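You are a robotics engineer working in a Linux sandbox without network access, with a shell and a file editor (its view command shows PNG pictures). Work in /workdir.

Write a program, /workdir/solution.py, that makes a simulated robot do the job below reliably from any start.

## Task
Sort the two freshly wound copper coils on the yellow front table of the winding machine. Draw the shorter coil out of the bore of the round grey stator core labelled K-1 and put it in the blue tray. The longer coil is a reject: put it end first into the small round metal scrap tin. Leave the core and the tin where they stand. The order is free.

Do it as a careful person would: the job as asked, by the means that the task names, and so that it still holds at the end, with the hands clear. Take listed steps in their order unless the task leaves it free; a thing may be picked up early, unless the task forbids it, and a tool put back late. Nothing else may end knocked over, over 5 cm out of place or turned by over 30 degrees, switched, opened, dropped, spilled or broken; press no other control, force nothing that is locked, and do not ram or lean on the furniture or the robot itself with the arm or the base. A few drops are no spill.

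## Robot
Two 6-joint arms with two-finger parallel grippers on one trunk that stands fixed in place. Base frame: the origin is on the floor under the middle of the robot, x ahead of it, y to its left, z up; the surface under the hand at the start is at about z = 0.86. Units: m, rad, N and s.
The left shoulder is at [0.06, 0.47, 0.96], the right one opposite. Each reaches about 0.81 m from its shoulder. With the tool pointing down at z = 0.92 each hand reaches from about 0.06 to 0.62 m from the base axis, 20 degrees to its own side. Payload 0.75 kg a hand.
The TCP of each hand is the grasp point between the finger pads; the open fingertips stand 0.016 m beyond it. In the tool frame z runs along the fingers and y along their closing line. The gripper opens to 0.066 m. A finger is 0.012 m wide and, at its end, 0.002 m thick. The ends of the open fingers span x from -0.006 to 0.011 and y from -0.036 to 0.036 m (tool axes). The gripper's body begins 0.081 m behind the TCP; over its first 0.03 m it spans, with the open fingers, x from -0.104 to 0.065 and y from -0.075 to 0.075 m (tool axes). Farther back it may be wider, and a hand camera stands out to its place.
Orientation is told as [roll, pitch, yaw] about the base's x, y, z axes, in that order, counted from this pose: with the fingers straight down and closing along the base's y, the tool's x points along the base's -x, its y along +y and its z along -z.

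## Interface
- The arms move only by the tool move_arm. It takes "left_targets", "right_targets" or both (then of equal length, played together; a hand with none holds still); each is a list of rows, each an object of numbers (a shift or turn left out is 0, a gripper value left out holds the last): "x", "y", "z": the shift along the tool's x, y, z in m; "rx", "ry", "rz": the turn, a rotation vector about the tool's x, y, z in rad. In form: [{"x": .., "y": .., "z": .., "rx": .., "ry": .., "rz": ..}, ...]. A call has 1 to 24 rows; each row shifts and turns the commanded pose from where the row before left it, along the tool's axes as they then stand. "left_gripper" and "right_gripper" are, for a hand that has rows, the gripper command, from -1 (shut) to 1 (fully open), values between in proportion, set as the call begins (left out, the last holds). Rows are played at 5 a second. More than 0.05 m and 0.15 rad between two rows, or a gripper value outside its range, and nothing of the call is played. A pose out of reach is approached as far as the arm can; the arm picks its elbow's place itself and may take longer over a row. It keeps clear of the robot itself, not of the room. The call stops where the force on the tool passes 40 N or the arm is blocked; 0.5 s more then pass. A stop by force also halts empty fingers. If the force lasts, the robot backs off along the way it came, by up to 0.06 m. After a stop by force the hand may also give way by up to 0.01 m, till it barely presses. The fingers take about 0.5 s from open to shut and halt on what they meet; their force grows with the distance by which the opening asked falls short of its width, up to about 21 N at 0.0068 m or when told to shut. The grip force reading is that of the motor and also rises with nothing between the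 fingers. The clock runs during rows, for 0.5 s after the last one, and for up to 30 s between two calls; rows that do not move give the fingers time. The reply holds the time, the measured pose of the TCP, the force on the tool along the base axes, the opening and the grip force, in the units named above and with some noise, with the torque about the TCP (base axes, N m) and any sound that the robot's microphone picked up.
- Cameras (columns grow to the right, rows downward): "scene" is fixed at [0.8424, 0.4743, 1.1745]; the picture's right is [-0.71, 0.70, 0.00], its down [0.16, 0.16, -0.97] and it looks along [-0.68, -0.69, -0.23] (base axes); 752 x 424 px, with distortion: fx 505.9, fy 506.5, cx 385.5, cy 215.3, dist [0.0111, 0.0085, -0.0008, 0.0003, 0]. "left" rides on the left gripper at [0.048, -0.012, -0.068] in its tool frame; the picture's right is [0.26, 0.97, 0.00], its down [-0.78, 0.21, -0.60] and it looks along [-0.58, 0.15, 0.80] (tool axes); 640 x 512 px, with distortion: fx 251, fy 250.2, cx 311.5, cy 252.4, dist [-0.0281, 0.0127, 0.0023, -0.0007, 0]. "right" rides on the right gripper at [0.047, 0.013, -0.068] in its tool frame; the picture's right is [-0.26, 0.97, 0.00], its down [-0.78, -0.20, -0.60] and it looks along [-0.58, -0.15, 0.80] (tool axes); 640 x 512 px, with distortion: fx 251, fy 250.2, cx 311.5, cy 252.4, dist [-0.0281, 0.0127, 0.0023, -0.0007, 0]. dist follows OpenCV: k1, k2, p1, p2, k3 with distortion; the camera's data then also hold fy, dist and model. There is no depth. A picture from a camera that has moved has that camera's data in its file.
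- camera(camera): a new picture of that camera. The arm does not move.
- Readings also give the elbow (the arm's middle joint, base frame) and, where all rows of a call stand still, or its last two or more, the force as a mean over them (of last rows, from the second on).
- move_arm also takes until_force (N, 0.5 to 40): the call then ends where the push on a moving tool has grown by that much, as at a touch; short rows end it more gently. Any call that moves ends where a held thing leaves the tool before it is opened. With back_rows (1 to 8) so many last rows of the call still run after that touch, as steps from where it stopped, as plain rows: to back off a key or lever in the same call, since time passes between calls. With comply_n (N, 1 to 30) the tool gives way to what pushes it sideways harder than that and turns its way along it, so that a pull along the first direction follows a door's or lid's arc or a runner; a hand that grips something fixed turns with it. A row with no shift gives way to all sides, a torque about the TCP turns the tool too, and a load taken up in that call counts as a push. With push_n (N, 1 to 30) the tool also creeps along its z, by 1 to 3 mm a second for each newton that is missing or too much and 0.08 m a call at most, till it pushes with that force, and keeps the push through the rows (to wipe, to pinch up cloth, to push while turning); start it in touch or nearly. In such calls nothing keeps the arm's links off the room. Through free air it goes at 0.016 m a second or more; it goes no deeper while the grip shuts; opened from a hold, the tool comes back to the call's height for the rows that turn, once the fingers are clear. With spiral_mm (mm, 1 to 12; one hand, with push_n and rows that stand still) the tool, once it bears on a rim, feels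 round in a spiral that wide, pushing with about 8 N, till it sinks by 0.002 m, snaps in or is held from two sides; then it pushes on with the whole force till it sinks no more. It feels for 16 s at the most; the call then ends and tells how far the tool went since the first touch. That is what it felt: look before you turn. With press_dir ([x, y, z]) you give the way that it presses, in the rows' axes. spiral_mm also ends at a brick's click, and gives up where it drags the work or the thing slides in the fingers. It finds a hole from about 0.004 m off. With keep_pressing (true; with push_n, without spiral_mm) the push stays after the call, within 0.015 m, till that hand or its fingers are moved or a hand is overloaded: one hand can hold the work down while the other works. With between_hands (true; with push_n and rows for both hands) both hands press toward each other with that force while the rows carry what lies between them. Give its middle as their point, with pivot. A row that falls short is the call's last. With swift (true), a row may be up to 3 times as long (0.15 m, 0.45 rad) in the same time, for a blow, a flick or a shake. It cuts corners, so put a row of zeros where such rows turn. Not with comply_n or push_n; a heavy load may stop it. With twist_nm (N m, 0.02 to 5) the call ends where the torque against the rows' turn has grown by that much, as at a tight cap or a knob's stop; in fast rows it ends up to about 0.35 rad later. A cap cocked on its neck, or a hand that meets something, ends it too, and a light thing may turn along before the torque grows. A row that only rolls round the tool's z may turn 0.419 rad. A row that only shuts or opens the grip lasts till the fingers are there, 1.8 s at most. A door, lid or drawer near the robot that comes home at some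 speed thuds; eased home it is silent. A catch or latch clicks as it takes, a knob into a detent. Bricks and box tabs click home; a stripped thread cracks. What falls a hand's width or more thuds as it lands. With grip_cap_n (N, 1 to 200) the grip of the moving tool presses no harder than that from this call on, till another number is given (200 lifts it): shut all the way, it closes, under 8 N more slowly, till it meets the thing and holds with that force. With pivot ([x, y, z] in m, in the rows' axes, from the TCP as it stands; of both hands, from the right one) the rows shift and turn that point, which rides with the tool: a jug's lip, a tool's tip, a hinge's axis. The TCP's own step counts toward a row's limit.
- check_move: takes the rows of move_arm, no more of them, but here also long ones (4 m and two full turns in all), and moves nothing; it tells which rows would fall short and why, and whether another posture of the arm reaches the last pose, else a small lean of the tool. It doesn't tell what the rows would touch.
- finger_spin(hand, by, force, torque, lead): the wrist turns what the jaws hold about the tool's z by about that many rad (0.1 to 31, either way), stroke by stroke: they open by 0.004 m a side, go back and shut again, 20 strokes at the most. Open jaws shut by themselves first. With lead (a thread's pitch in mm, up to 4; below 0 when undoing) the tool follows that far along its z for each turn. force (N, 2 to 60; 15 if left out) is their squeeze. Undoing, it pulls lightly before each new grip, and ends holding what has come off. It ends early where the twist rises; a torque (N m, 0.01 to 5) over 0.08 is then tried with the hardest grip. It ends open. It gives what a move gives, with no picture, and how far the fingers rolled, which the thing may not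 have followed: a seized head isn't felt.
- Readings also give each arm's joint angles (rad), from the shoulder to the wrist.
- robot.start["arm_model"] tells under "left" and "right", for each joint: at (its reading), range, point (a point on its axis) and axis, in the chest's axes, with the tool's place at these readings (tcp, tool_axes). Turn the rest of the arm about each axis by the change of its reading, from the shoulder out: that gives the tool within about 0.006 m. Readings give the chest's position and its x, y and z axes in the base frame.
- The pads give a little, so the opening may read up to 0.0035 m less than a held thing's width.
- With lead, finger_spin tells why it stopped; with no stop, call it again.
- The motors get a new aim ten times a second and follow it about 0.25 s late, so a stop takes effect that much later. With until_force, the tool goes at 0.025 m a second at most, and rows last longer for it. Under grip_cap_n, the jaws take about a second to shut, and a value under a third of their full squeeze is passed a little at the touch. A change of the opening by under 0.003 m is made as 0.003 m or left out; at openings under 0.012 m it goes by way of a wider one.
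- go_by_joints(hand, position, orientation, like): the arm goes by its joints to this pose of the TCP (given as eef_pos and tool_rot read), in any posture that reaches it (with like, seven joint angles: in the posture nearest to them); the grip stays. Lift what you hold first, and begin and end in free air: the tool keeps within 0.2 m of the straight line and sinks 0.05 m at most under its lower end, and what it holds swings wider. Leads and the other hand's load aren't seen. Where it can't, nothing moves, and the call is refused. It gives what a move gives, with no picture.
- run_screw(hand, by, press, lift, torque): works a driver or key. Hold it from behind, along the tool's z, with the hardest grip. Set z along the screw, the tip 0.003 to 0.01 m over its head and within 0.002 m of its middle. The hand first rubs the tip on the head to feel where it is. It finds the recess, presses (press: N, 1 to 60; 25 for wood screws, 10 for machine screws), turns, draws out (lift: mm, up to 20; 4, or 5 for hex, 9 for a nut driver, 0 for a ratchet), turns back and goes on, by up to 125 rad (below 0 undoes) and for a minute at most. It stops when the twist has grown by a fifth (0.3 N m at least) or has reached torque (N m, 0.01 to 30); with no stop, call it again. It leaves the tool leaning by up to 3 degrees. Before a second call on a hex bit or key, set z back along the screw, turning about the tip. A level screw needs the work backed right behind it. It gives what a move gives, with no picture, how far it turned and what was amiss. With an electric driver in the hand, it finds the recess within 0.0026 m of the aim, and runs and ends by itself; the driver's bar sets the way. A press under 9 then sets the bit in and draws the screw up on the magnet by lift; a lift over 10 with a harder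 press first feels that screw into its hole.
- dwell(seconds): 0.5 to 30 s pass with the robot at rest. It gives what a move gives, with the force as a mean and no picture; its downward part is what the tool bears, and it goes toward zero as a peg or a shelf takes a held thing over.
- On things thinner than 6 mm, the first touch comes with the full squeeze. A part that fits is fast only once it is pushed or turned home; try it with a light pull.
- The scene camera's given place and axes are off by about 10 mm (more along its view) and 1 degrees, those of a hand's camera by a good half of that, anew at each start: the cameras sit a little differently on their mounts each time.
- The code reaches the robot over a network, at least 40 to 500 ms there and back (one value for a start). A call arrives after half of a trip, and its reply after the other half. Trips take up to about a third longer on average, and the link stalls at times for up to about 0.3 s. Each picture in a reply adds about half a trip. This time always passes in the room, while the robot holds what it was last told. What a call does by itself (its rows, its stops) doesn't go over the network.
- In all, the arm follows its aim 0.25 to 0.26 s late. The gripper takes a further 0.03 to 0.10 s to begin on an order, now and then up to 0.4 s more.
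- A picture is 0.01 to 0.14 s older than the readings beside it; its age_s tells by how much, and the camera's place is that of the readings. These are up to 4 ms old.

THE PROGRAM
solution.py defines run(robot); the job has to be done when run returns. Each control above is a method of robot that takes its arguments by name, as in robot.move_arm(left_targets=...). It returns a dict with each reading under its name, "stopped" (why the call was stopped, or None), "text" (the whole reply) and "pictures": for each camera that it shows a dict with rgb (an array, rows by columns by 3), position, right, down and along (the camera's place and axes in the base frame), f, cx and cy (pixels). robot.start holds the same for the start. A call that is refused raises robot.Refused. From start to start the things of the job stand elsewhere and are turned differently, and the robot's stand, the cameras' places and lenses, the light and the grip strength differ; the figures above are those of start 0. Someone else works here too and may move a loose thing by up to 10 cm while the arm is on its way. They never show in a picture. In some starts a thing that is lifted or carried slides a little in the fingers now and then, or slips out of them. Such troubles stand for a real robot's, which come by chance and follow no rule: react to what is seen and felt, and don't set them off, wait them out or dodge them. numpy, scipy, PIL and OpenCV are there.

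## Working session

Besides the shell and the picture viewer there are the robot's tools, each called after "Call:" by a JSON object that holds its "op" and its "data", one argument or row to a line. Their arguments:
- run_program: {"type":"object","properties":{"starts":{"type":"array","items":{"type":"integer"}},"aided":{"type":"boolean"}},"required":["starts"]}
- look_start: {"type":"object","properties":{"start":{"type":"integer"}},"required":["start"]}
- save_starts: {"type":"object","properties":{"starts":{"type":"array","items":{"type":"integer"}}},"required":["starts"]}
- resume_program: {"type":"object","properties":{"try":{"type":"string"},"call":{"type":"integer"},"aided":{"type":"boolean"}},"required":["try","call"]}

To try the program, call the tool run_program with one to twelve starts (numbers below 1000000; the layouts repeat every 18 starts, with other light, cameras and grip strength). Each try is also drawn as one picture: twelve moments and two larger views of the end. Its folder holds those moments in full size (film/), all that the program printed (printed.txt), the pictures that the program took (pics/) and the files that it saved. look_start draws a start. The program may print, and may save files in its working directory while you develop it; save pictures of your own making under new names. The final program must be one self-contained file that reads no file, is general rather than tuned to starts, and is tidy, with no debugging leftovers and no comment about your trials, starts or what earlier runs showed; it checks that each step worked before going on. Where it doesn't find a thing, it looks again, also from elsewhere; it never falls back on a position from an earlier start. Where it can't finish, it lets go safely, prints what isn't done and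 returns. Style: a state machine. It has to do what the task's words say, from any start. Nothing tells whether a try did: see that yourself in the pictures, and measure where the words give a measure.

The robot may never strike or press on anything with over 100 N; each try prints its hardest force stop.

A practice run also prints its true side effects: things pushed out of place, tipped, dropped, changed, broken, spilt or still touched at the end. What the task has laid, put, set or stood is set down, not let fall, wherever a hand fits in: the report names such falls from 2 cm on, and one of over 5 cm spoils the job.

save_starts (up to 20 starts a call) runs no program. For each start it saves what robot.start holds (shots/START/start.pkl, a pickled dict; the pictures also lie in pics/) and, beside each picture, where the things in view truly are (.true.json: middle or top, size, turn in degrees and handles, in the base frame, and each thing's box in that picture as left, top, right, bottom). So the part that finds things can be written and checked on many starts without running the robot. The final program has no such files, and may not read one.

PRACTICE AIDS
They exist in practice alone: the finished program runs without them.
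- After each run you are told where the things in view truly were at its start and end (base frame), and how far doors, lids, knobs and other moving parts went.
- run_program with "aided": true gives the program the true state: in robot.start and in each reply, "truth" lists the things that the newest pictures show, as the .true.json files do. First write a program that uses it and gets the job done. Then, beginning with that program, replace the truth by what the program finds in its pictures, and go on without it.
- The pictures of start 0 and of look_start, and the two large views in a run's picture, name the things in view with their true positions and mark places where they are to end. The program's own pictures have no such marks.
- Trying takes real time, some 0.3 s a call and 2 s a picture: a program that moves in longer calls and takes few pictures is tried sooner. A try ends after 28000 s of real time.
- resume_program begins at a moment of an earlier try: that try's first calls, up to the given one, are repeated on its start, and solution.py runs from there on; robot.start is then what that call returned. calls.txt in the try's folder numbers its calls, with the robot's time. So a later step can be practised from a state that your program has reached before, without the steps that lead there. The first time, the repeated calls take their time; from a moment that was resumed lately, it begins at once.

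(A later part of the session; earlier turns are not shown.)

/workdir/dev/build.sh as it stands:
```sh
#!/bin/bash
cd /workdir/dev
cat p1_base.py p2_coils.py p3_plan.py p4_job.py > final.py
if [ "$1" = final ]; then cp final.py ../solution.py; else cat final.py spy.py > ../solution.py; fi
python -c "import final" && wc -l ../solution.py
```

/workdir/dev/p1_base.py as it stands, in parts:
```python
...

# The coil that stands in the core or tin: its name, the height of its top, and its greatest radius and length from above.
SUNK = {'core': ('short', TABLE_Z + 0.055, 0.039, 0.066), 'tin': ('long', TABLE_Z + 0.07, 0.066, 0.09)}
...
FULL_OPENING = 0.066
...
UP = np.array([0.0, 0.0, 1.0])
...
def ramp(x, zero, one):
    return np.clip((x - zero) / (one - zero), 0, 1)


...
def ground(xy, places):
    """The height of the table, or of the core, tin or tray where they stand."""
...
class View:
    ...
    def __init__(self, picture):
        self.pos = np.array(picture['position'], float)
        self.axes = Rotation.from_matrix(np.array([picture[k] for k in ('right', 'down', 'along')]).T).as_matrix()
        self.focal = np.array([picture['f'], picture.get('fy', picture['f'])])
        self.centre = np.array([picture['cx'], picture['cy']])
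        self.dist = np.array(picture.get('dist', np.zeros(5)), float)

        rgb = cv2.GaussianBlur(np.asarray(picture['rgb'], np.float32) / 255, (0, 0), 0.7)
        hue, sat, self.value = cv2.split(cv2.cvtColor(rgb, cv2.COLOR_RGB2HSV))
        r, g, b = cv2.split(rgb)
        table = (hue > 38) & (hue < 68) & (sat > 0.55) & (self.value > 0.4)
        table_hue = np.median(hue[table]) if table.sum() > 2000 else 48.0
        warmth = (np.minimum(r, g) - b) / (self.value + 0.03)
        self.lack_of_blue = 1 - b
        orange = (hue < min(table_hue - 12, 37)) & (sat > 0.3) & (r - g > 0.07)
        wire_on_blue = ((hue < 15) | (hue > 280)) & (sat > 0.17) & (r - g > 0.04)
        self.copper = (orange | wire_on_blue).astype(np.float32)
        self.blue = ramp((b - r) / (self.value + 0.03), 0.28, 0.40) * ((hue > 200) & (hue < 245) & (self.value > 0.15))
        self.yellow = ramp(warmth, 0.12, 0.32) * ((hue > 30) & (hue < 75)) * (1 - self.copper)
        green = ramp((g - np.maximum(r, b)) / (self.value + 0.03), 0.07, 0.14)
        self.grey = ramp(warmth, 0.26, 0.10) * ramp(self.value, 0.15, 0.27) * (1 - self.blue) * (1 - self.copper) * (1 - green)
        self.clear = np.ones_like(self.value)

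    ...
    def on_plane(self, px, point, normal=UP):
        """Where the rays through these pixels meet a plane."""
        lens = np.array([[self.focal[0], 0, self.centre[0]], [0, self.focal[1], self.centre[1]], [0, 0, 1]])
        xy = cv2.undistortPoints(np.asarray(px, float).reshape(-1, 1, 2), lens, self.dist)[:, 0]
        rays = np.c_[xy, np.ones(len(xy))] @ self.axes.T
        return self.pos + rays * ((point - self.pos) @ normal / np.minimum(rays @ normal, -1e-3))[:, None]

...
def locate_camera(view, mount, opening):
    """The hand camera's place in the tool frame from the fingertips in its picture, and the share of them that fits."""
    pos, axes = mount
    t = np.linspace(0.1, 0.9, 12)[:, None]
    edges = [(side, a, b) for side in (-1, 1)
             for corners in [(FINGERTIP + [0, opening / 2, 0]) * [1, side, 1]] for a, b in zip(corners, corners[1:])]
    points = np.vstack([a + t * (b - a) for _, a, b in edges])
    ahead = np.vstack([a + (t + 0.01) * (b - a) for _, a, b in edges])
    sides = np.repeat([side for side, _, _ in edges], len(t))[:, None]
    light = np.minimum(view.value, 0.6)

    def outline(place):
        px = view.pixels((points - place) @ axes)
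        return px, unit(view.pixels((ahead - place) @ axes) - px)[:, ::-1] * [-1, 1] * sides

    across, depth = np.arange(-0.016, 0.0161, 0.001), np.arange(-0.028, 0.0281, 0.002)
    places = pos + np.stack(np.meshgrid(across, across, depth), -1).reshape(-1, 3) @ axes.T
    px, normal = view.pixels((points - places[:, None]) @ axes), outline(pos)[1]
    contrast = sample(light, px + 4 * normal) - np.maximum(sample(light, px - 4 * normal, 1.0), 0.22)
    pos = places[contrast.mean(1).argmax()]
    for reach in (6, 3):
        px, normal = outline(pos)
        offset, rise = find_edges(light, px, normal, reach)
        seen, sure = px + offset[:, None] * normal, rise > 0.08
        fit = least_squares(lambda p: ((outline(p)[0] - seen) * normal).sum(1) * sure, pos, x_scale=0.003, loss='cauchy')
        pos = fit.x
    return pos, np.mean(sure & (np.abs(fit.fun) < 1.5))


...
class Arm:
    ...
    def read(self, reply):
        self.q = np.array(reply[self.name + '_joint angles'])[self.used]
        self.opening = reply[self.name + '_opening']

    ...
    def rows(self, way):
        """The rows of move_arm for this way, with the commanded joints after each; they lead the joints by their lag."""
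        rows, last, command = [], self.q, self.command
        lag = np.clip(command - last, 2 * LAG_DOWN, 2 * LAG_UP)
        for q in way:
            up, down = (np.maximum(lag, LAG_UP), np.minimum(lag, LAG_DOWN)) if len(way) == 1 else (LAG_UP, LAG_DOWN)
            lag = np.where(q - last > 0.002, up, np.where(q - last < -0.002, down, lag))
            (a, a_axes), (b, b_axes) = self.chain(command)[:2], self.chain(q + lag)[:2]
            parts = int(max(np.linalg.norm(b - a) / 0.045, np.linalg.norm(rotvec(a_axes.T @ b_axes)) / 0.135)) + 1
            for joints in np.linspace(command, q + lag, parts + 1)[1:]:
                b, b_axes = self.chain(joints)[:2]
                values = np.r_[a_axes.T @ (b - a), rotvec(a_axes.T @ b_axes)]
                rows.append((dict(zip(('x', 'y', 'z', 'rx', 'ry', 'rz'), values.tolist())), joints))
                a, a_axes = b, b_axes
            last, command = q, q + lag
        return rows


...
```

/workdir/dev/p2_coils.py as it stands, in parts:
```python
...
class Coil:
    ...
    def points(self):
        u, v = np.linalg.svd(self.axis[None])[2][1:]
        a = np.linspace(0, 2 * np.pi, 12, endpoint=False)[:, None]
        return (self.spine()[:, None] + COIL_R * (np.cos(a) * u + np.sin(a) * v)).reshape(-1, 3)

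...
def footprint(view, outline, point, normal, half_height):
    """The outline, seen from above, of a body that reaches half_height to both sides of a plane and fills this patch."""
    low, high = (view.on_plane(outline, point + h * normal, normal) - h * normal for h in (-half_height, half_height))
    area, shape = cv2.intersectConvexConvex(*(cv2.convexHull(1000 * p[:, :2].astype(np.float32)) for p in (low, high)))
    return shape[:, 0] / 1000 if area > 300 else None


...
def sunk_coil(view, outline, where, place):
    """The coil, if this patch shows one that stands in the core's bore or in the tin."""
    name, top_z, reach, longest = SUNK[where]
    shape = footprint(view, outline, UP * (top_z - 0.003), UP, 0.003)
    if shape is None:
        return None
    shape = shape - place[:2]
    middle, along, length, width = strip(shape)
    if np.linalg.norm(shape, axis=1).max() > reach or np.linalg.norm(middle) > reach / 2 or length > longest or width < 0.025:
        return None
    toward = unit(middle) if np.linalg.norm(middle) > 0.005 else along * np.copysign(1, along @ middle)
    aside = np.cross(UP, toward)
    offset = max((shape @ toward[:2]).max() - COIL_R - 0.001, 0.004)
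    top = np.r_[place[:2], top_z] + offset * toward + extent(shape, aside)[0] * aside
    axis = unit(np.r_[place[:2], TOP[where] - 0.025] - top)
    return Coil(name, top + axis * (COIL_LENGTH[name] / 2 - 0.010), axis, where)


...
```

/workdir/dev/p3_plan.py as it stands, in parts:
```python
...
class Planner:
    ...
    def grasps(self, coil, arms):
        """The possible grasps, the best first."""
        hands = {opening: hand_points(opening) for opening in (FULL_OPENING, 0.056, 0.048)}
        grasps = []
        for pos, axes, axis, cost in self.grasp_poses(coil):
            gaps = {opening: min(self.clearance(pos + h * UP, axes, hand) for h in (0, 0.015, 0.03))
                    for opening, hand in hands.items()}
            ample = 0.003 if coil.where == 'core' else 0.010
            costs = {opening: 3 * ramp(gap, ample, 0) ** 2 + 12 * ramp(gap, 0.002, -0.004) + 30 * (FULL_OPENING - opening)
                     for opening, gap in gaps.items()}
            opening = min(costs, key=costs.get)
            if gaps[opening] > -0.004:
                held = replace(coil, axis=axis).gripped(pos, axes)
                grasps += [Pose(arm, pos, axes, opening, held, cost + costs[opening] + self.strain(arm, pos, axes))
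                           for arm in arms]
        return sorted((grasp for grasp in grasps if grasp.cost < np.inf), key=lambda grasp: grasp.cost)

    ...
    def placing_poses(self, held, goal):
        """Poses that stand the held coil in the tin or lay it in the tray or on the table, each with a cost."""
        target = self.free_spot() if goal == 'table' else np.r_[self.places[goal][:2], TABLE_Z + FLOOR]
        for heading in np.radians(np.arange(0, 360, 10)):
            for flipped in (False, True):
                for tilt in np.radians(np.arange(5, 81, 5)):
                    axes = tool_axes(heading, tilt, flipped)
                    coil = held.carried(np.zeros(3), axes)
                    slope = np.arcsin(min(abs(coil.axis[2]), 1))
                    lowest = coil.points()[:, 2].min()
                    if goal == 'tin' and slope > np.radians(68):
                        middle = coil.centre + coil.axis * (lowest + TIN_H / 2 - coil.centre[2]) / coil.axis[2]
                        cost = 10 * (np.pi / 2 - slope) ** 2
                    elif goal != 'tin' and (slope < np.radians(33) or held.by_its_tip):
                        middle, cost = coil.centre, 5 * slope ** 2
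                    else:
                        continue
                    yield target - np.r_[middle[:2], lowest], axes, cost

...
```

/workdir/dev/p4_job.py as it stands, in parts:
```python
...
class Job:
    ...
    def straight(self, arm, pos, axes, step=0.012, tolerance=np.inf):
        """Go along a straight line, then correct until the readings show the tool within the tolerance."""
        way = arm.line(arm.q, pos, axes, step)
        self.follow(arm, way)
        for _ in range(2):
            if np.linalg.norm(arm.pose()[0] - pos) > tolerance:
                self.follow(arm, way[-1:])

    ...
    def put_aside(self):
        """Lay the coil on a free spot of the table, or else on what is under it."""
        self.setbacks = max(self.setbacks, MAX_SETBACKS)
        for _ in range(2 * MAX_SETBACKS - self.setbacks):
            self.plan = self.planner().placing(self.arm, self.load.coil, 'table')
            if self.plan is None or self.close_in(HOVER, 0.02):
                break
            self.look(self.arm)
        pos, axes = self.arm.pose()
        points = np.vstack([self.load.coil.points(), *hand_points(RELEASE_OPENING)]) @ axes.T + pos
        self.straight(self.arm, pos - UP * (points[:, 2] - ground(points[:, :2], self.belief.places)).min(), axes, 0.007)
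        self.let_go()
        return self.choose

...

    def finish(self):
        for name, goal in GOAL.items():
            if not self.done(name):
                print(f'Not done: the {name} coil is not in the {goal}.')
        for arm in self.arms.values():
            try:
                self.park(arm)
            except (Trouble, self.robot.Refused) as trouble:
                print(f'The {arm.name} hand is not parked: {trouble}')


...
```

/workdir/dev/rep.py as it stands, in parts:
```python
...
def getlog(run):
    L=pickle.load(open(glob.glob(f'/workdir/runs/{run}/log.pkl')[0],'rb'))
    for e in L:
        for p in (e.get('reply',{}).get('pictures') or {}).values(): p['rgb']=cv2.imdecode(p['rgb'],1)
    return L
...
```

View /workdir/runs/012_start30/film.png

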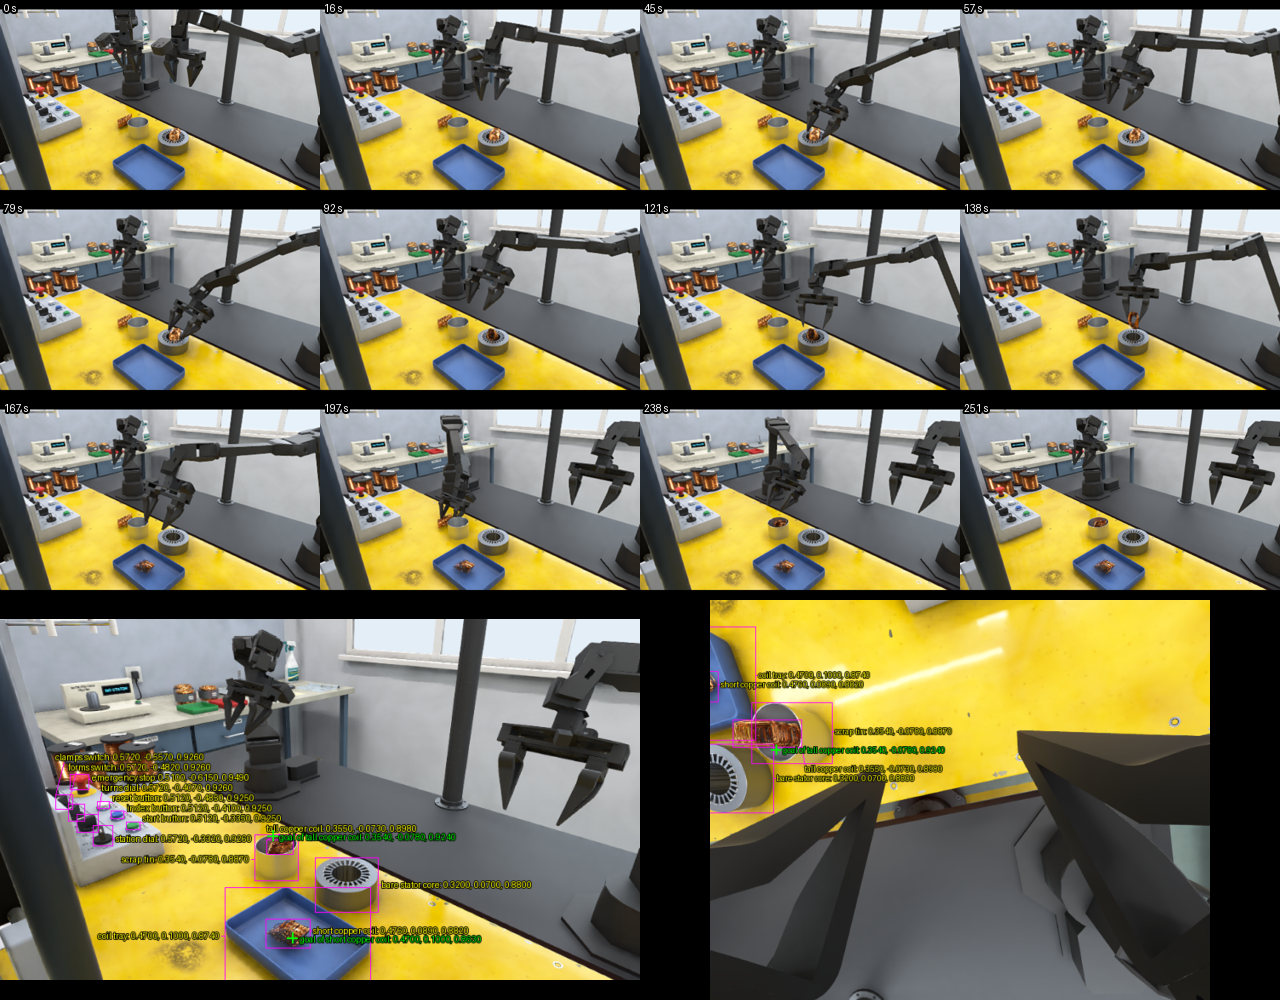

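```bash
cd /workdir/dev && cat t_short.py; cat spy.py; python t_short.py 01 2>&1 | cut -c1-220 | tail -50
```

```text
import os,sys
from rep import *
np.set_printoptions(precision=0,suppress=True)
for run in sorted(os.listdir('../runs')):
    if not os.path.exists(f'../runs/{run}/log.pkl') or run[:3]<(sys.argv[1] if len(sys.argv)>1 else '007'): continue
    L=getlog(run);arms={h:Arm(h,L[0]['reply']) for h in ('left','right')};G=np.zeros(3);line=[]
    for i,e in enumerate(L):
        r=e.get('reply',{});T=truth(r)
        for h,seen,pos,axes,places,coils in e.get('seen',[]):
            if 'core' in seen and 'core' in T: G=np.r_[places['core'][:2]-T['core']['centre'][:2],0]
        if e['call']=='move_arm' and r and e['name']=='short' and 'short' in T:
            h='left' if 'left_targets' in e['args'] else 'right';A=arms[h];A.read(r);A.error=e['error'][h];p,R=A.pose()
            st=e['stack'];c=((np.array(T['short']['centre'])+G-p)@R*1e3)
            if st[0]=='grasp' and e['args'].get(h+'_gripper')==-1:
                if line: print(*line)
                line=[run[:3]+'_'+run[9:],'hd %4.0f z %.0f o %.1f g %.0f'%(np.degrees(heading_of(R[:,2])),p[2]*1e3,A.opening*1e3,r[h+'_grasp_force']),c,'t%d'%T['short']['tilt']]
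            elif st[0] in('lift','_faulty','carry') and line: line+=[st[0][:2],'LOST' if r['stopped'] else c[::2]]+(['t%d'%T['short']['tilt']] if st[0]!='carry' else [])
    print(*line)


# ---- development logging only
import pickle as _pk, time as _time, traceback as _tb, sys as _sys, copy as _copy
np.set_printoptions(precision=3,suppress=True,linewidth=200)
def _pack(r):
    r=dict(r)
    if r.get('pictures'):
        r['pictures']={k:{**p,'rgb':cv2.imencode('.png',np.asarray(p['rgb']))[1]} for k,p in r['pictures'].items()}
    return r
class _Spy:
    def __init__(s,robot):
        s._r=robot;s.start=robot.start;s.Refused=robot.Refused;s.log=[dict(call='start',reply=_pack(robot.start))];s.job=None
    def __getattr__(s,n):
        f=getattr(s._r,n)
        def g(**k):
            fr=_sys._getframe(1);st=[]
            while fr: st.append(fr.f_code.co_name);fr=fr.f_back
            j=s.job
            e=dict(call=n,args=k,stack=st[:st.index('run')][::-1],name=j.name,held=j.load and j.load.coil,coils=dict(j.coils),places=dict(j.belief.places),
                   error={h:a.error.copy() for h,a in j.arms.items()},mount={h:a.mount for h,a in j.arms.items()},q={h:a.q.copy() for h,a in j.arms.items()},
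                   plan=j.plan and (j.plan.arm.name,j.plan.pos,j.plan.axes,j.plan.opening,j.plan.cost))
            for key in ('held',): e[key]=e[key] and dict(vars(e[key]))
            e['coils']={k_:dict(vars(c)) for k_,c in e['coils'].items()}
            s.log.append(e)
            r=f(**k);e['reply']=_pack(r)
            return r
        return g
def run(robot):
    s=_Spy(robot);j=Job.__new__(Job);s.job=j
    ti=Job.take_in
    def take_in(self,arm,view):
        r=ti(self,arm,view);s.log[-1].setdefault('seen',[]).append((arm.name,set(r),view.pos,view.axes,dict(self.belief.places),{k:dict(vars(c)) for k,c in self.coils.items()}));s.log[-1]['after']=self.load and dict(vars(self.load.coil))
        return r
    Job.take_in=take_in
    try:
        j.__init__(s);j.run()
    except Exception: _tb.print_exc(file=_sys.stdout)
    finally:
        Job.take_in=ti
        _pk.dump(s.log,open('log.pkl','wb'))
010_18 hd   -0 z 918 o 32.0 g 31 [-6. -1. 29.] t15 li [-5. 29.] t14 ca [-4. 31.] ca [-1. 30.]
010_19 hd    0 z 915 o 32.4 g 22 [-4.  2. 26.] t14 li [-4. 26.] t14 ca [-0. 28.] ca [ 3. 24.]
010_20 hd   -0 z 914 o 32.0 g 33 [-4.  0. 26.] t14 li [-15.  36.] t5 ca LOST
010_20 hd  -76 z 878 o 35.8 g 33 [ 0. -0.  1.] t90 li [-6.  8.] t116 ca [-6.  9.] ca [-5. 10.] ca [-5. 11.]
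010_21 hd   -0 z 916 o 32.0 g 30 [-7. -0. 26.] t14 li [-6. 27.] t14 ca [-5. 26.] ca [-4. 25.]
010_22 hd   -0 z 917 o 32.0 g 28 [-6. -0. 27.] t15 li [-7. 28.] t15 ca [-3. 27.] ca [-2. 25.]
010_23 hd  180 z 916 o 31.9 g 33 [-12.  -1.  21.] t14 li [-13.  22.] t14 ca [-11.  22.] ca [-9. 20.] ca [-9. 21.]
010_24 hd   -0 z 915 o 31.9 g 33 [-5.  1. 25.] t15 li [-4. 26.] t14 ca [-2. 29.] ca [-0. 26.]
010_25 hd  -15 z 915 o 33.6 g 25 [-4. -1. 25.] t11 li LOST t13
010_25 hd  -30 z 917 o 34.6 g 25 [-5. -2. 28.] t13 li LOST t33
010_25 hd -105 z 915 o 43.5 g 25 [-3.  3. 16.] t34 li [-4. 16.] t34 ca [-1. 15.] ca [ 3. 16.]
011_19 hd   -1 z 929 o 31.8 g 22 [-13.  -0.  38.] t15 li [-12.  37.] t15 ca [-12.  37.]
011_24 hd   -2 z 927 o 31.9 g 33 [-10.  -0.  37.] t15 li [-9. 38.] t15 ca [-11.  36.]
012_26 hd   -2 z 916 o 32.7 g 33 [-5.  1. 26.] t12 li [-3. 26.] t13 ca [-1. 26.] ca [ 2. 23.]
012_27 hd   -2 z 916 o 32.0 g 31 [-6.  0. 26.] t15 li [-5. 26.] t16 ca [-4. 26.] ca [-0. 24.]
012_28 hd   -2 z 915 o 31.7 g 33 [-7.  0. 24.] t14 li [-7. 24.] t14 ca [-5. 25.] ca [-5. 24.]
012_29 hd   -3 z 915 o 32.2 g 25 [-4.  1. 26.] t14 li [-5. 27.] t15 ca [-3. 29.] ca [-0. 29.]
012_30 hd   -2 z 915 o 32.4 g 21 [-6.  0. 26.] t14 li LOST t15
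012_30 hd  -13 z 917 o 32.9 g 21 [-6. -0. 28.] t15 li LOST t38
012_30 hd   31 z 915 o 35.5 g 21 [-8. -0. 12.] t37 li [-8. 13.] t37 ca [-8. 12.] ca [-5. 12.]
012_31 hd   -2 z 915 o 31.9 g 33 [-3.  0. 27.] t15 li [-3. 27.] t14 ca [-2. 28.] ca [-0. 26.]
012_32 hd   -2 z 915 o 32.3 g 21 [-4.  0. 27.] t15 li [-4. 28.] t13 ca [-2. 29.] ca [ 3. 27.]
012_43 hd   -2 z 915 o 32.1 g 30 [-5. -0. 26.] t15 li [-14.  38.] t13 ca [-13.  39.] ca [-10.  38.]
```

```bash
cd /workdir/runs/012_start30 && sed -n 10,30p calls.txt | cut -c1-260; ls film pics | head -60
```

```text
10 44.8 s move_arm
11 45.1 s camera
12 49.0 s move_arm
13 49.2 s camera
14 51.7 s move_arm
15 53.5 s move_arm
16 55.5 s move_arm
17 57.4 s move_arm
18 57.7 s camera
19 65.6 s move_arm
20 65.8 s camera
21 72.2 s move_arm
22 72.5 s camera
23 79.2 s move_arm
24 79.4 s camera
25 83.0 s move_arm
26 83.3 s camera
27 86.3 s move_arm
28 87.9 s move_arm
29 89.9 s move_arm
30 91.9 s move_arm
film:
00_0s.png
01_16s.png
02_45s.png
03_57s.png
04_79s.png
05_92s.png
06_121s.png
07_138s.png
08_167s.png
09_197s.png
10_238s.png
11_251s.png

pics:
000_left.json
000_left.png
000_right.json
000_right.png
000_scene.json
000_scene.png
007_left.json
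007_left.png
010_left.json
010_left.png
013_left.json
013_left.png
016_left.json
016_left.png
018_left.json
018_left.png
025_left.json
025_left.png
028_left.json
028_left.png
031_left.json
031_left.png
034_left.json
034_left.png
036_left.json
036_left.png
043_left.json
043_left.png
046_left.json
046_left.png
049_left.json
049_left.png
052_left.json
052_left.png
055_left.json
055_left.png
057_left.json
057_left.png
060_left.json
060_left.png
064_left.json
064_left.png
072_left.json
072_left.png
075_right.json
```

```bash
cd /workdir/dev && python - <<'E'
from rep import *
L=getlog('012_start30')
rows=L[14]['args']['left_targets']
open('../solution.py','w').write('''
import numpy as np
ROWS=%r
def show(r):
    T={t['name']:t for t in r.get('truth',[])} if isinstance(r.get('truth'),list) else r.get('truth')
    print(np.round(r['left_eef_pos'],4),np.round(r['left_ft_force'],1),r['left_opening'],r['left_grasp_force'],r.get('stopped'))
    for k in T:
        if 'short' in k or 'core' in k: print('    ',{a:b for a,b in T[k].items() if a not in('box','size','handles')})
def run(robot):
    for row in ROWS:
        r=robot.move_arm(left_targets=[row]);show(r)
        if r['stopped']: break
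'''%rows)
print(L[14]['reply']['truth'][0])
print(L[14]['reply']['text'][:900])
E
```

```text
{'name': 'short copper coil', 'centre': [0.317, 0.071, 0.892], 'size': [0.033, 0.037, 0.072], 'yaw': -97.0, 'tilt': 15, 'foot_top_z': [0.852, 0.931]}
time_s: 51.7
left_eef_pos: [0.2984, 0.0733, 0.9552]
left_tool_rot: [0.042, 0.705, -3.1]
left_ft_force: [-0.8, 1.5, -1.4]
left_ft_torque: [-0.05, -0.11, -0.06]
left_opening: 0.0
left_grasp_force: 15.4
left_joint angles: [1.3, 0.265, 0.0, 1.74, -0.794, 1.058, -1.436]
left_elbow: [0.0961, 0.3391, 1.2342]
right_eef_pos: [0.245, -0.3253, 1.0855]
right_tool_rot: [0.003, 0.56, 3.133]
right_ft_force: [0.8, -2.7, -0.7]
right_ft_torque: [0.12, -0.02, 0.09]
right_opening: 0.066
right_grasp_force: 0.0
right_joint angles: [1.077, -0.646, 0.0, 2.152, -0.501, 1.379, -2.023]
right_elbow: [-0.003, -0.5869, 1.235]
left joints allow a turn about the tool's z of: [1.571, -4.363]
chest position: [0.0002, 0.0001, 0.9601]
chest axes: [[1.0, 0.0, 0.0], [0.0, 1.0, 0.0], [0.0, 0.0, 1.0]]
stopped in row 6 (left hand): the held thing left the tool; the commanded pose is now the measured one
```

Call:
{"op": "resume_program", "data": {
  "try": "012_start30",
  "call": 13,
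  "aided": true
}}

```text
start 30: the program ran to its end; ended at 55 s after 5 calls; force stops 0; side effects: none; picture: runs/013_start30/film.png
truly, at the start (base frame, m): short copper coil middle [0.317, 0.07, 0.892], turned -90.0 degrees; coil tray top [0.47, 0.1, 0.863], turned -92.0 degrees; tall copper coil middle [0.34, -0.179, 0.876], turned -90.0 degrees; scrap tin middle [0.353, -0.079, 0.887], turned -63.0 degrees; bare stator core middle [0.32, 0.07, 0.88], turned -90.0 degrees; coil tray middle [0.47, 0.1, 0.874], turned -90.0 degrees; start button middle [0.512, -0.335, 0.925], slid to -0.0 (shut 0.0, open 0.005); station dial middle [0.572, -0.332, 0.926], turned to 0.0 degrees (shut 0.0, open 150.0); index button middle [0.512, -0.41, 0.925], slid to -0.0 (shut 0.0, open 0.005); turns dial middle [0.572, -0.407, 0.926], turned to 60.0 degrees (shut 0.0, open 120.0); reset button middle [0.512, -0.485, 0.925], slid to -0.0 (shut 0.0, open 0.005); sponge middle [0.58, 0.3, 0.876]; forms switch middle [0.572, -0.482, 0.926], turned to 0.0 degrees (shut 0.0, open 90.0)
truly, at the end (base frame, m): short copper coil middle [0.317, 0.07, 0.892], turned -93.0 degrees; coil tray top [0.47, 0.1, 0.863], turned -92.0 degrees; tall copper coil middle [0.34, -0.179, 0.876], turned -90.0 degrees; scrap tin middle [0.353, -0.079, 0.887], turned -63.0 degrees; bare stator core middle [0.32, 0.07, 0.88], turned -90.0 degrees; coil tray middle [0.47, 0.1, 0.874], turned -90.0 degrees; start button middle [0.512, -0.335, 0.925], slid to -0.0 (shut 0.0, open 0.005); index button middle [0.512, -0.41, 0.925], slid to -0.0 (shut 0.0, open 0.005); reset button middle [0.512, -0.485, 0.925], slid to -0.0 (shut 0.0, open 0.005); station dial middle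 [0.572, -0.332, 0.926], turned to 0.0 degrees (shut 0.0, open 150.0); turns dial middle [0.572, -0.407, 0.926], turned to 60.0 degrees (shut 0.0, open 120.0); forms switch middle [0.572, -0.482, 0.926], turned to 0.0 degrees (shut 0.0, open 90.0); emergency stop middle [0.51, -0.615, 0.949], slid to 0.0 (shut 0.0, open 0.009); clamps switch middle [0.572, -0.557, 0.926], turned to 0.0 degrees (shut 0.0, open 90.0)
truly, parts that move: start button slides from 0 (shut) to 5 (open) mm: -0 at the start, -0 to -0 on the way, -0 at the end; station dial turns from 0 (shut) to 150 (open) degrees: 0 at the start, 0 to 0 on the way, 0 at the end; index button slides from 0 (shut) to 5 (open) mm: -0 at the start, -0 to -0 on the way, -0 at the end; turns dial turns from 0 (shut) to 120 (open) degrees: 60 at the start, 60 to 60 on the way, 60 at the end; reset button slides from 0 (shut) to 5 (open) mm: -0 at the start, -0 to -0 on the way, -0 at the end; forms switch turns from 0 (shut) to 90 (open) degrees: 0 at the start, 0 to 0 on the way, 0 at the end; emergency stop slides from 0 (shut) to 9 (open) mm: 0 at the start, 0 to 0 on the way, 0 at the end; clamps switch turns from 0 (shut) to 90 (open) degrees: 0 at the start, 0 to 0 on the way, 0 at the end
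[0.3039 0.0727 0.9217] [ 0.9  0.3 -9.7] 0.0324 20.9 None
     {'name': 'short copper coil', 'centre': [0.316, 0.073, 0.897], 'yaw': -94.0, 'tilt': 14, 'foot_top_z': [0.858, 0.937]}
     {'name': 'bare stator core', 'centre': [0.32, 0.07, 0.88], 'yaw': -90.0, 'tilt': 0, 'foot_top_z': [0.86, 0.9]}
[0.3025 0.0737 0.9304] [ 0.9  0.  -9.9] 0.0334 0.1 None
     {'name': 'short copper coil', 'centre': [0.317, 0.073, 0.894], 'yaw': -92.0, 'tilt': 9, 'foot_top_z': [0.855, 0.932]}
     {'name': 'bare stator core', 'centre': [0.32, 0.07, 0.88], 'yaw': -90.0, 'tilt': 0, 'foot_top_z': [0.86, 0.9]}
[0.3012 0.0724 0.9376] [ 1.1 -0.9 -9.9] 0.0322 21.4 None
     {'name': 'short copper coil', 'centre': [0.316, 0.072, 0.901], 'yaw': -92.0, 'tilt': 9, 'foot_top_z': [0.862, 0.94]}
     {'name': 'bare stator core', 'centre': [0.32, 0.07, 0.88], 'yaw': -90.0, 'tilt': 0, 'foot_top_z': [0.86, 0.9]}
[0.2999 0.0732 0.9459] [ 0.3  0.3 -9.6] 0.0331 0.0 None
     {'name': 'short copper coil', 'centre': [0.318, 0.068, 0.896], 'yaw': -101.0, 'tilt': 9, 'foot_top_z': [0.856, 0.936]}
     {'name': 'bare stator core', 'centre': [0.32, 0.07, 0.88], 'yaw': -90.0, 'tilt': 0, 'foot_top_z': [0.86, 0.9]}
[0.2994 0.0731 0.9478] [-0.9  0.6 -0.6] 0.0 14.9 stopped in row 1 (left hand): the held thing left the tool; the commanded pose is now the measured one
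     {'name': 'short copper coil', 'centre': [0.317, 0.07, 0.892], 'yaw': -93.0, 'tilt': 15, 'foot_top_z': [0.852, 0.931]}
     {'name': 'bare stator core', 'centre': [0.32, 0.07, 0.88], 'yaw': -90.0, 'tilt': 0, 'foot_top_z': [0.86, 0.9]}
```

```bash
cd /workdir/dev && ./build.sh final && (python -m pyflakes ../solution.py 2>&1 | head); awk 'length>120 {print FILENAME": "FNR": "length}' p1_base.py p2_coils.py p3_plan.py p4_job.py; python - <<'E'
import ast,re,collections
src=open('/workdir/solution.py').read()
t=ast.parse(src)
names=[]
for n in ast.walk(t):
    if isinstance(n,(ast.FunctionDef,ast.ClassDef)): names.append(n.name)
for n in t.body:
    if isinstance(n,ast.Assign):
        for x in ast.walk(n.targets[0]):
            if isinstance(x,ast.Name): names.append(x.id)
    if isinstance(n,(ast.Import,ast.ImportFrom)): names+= [a.asname or a.name for a in n.names]
for n in ast.walk(t):
    if isinstance(n,ast.Attribute) and isinstance(n.ctx,ast.Store): names.append(n.attr)
for n in sorted(set(names)):
    c=len(re.findall(r'\b'+n+r'\b',src))
    if c<2: print('unused',n)
# unused locals / args
for f in ast.walk(t):
    if isinstance(f,ast.FunctionDef):
        st={x.id for x in ast.walk(f) if isinstance(x,ast.Name) and isinstance(x.ctx,ast.Store)}|{a.arg for a in f.args.args}
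        ld={x.id for x in ast.walk(f) if isinstance(x,ast.Name) and isinstance(x.ctx,ast.Load)}
        u=st-ld-{'_','self'}
        if u: print(f.name,u)
E
grep -n -i -E "start[ 0-9]|trial|debug|truth|open\(|pickle" ../solution.py
```

```text
1250 ../solution.py
python3.13: No module named pyflakes
p1_base.py: 27: 122
p1_base.py: 196: 127
p1_base.py: 260: 121
p1_base.py: 396: 121
p2_coils.py: 82: 121
p2_coils.py: 111: 126
p3_plan.py: 87: 122
p4_job.py: 301: 121
381:            q = self.solve(start + t * (pos - start), rot(t * turn) @ start_axes, q, min(self.room(way[0]), 0) - 0.03)
```

```bash
cd /workdir/dev && cp -r p?_*.py old1/ 2>/dev/null; python - <<'E'
def sub(f,a,b):
    s=open(f).read(); assert s.count(a)==1,(f,a,s.count(a)); open(f,'w').write(s.replace(a,b))
sub('p1_base.py',"# The coil that stands in the core or tin: its name, the height of its top, and its greatest radius and length from above.",
 "# The coil that stands in the core or tin: its name, its top's height, and its greatest radius and length from above.")
sub('p1_base.py',"""        self.grey = ramp(warmth, 0.26, 0.10) * ramp(self.value, 0.15, 0.27) * (1 - self.blue) * (1 - self.copper) * (1 - green)
""","""        uncoloured = (1 - self.blue) * (1 - self.copper) * (1 - green)
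        self.grey = ramp(warmth, 0.26, 0.10) * ramp(self.value, 0.15, 0.27) * uncoloured
""")
sub('p1_base.py',"""        fit = least_squares(lambda p: ((outline(p)[0] - seen) * normal).sum(1) * sure, pos, x_scale=0.003, loss='cauchy')
""","""        fit = least_squares(lambda p: ((outline(p)[0] - seen) * normal).sum(1) * sure, pos,
                            x_scale=0.003, loss='cauchy')
""")
sub('p1_base.py','''"""The rows of move_arm for this way, with the commanded joints after each; they lead the joints by their lag."""''',
 '''"""The rows of move_arm for this way, each with its commanded joints, which lead the true ones by their lag."""''')
sub('p2_coils.py',"""    area, shape = cv2.intersectConvexConvex(*(cv2.convexHull(1000 * p[:, :2].astype(np.float32)) for p in (low, high)))
""" if False else """    low, high = (view.on_plane(outline, point + h * normal, normal) - h * normal for h in (-half_height, half_height))
""","""    low, high = (view.on_plane(outline, point + h * normal, normal) - h * normal for h in (-half_height, half_height))
""")
sub('p2_coils.py',"""    if np.linalg.norm(shape, axis=1).max() > reach or np.linalg.norm(middle) > reach / 2 or length > longest or width < 0.025:
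        return None
""","""    centred = np.linalg.norm(shape, axis=1).max() <= reach and np.linalg.norm(middle) <= reach / 2
    if not centred or length > longest or width < 0.025:
        return None
""")
sub('p3_plan.py',"""            costs = {opening: 3 * ramp(gap, ample, 0) ** 2 + 12 * ramp(gap, 0.002, -0.004) + 30 * (FULL_OPENING - opening)
                     for opening, gap in gaps.items()}
""","""            costs = {opening: 3 * ramp(gap, ample, 0) ** 2 + 12 * ramp(gap, 0.002, -0.004)
                     + 30 * (FULL_OPENING - opening) for opening, gap in gaps.items()}
""")
sub('p4_job.py',"""        self.straight(self.arm, pos - UP * (points[:, 2] - ground(points[:, :2], self.belief.places)).min(), axes, 0.007)
""","""        gap = (points[:, 2] - ground(points[:, :2], self.belief.places)).min()
        self.straight(self.arm, pos - gap * UP, axes, 0.007)
""")
sub('p4_job.py',"""    def finish(self):
""","""    def finish(self):
        \"\"\"Tell what is not done and take both hands clear of the table.\"\"\"
""")
sub('p3_plan.py','''"""Poses that stand the held coil in the tin or lay it in the tray or on the table, each with a cost."""''',
 '''"""Poses that stand the held coil in the tin or rest it in the tray or on the table, each with a cost."""''')
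E
awk 'length>120 {print FILENAME": "FNR": "$0}' p1_base.py p2_coils.py p3_plan.py p4_job.py
```

```text
p2_coils.py: 82:     """The outline, seen from above, of a body that reaches half_height to both sides of a plane and fills this patch."""
```

```bash
cd /workdir/dev && python - <<'E'
s=open('p2_coils.py').read()
a='''"""The outline, seen from above, of a body that reaches half_height to both sides of a plane and fills this patch."""'''
b='''"""The outline from above of a body that reaches half_height to both sides of a plane and fills this patch."""'''
assert a in s; open('p2_coils.py','w').write(s.replace(a,b))
E
./build.sh final && cmp final.py ../solution.py && md5sum ../solution.py && grep -c -E "Spy|pickle|_faulty" ../solution.py; tail -5 ../solution.py
```

```text
1255 ../solution.py
7034fd2899577ba6faadd0e98c454089  ../solution.py
0
                print(f'The {arm.name} hand is not parked: {trouble}')


def run(robot):
    Job(robot).run()
```

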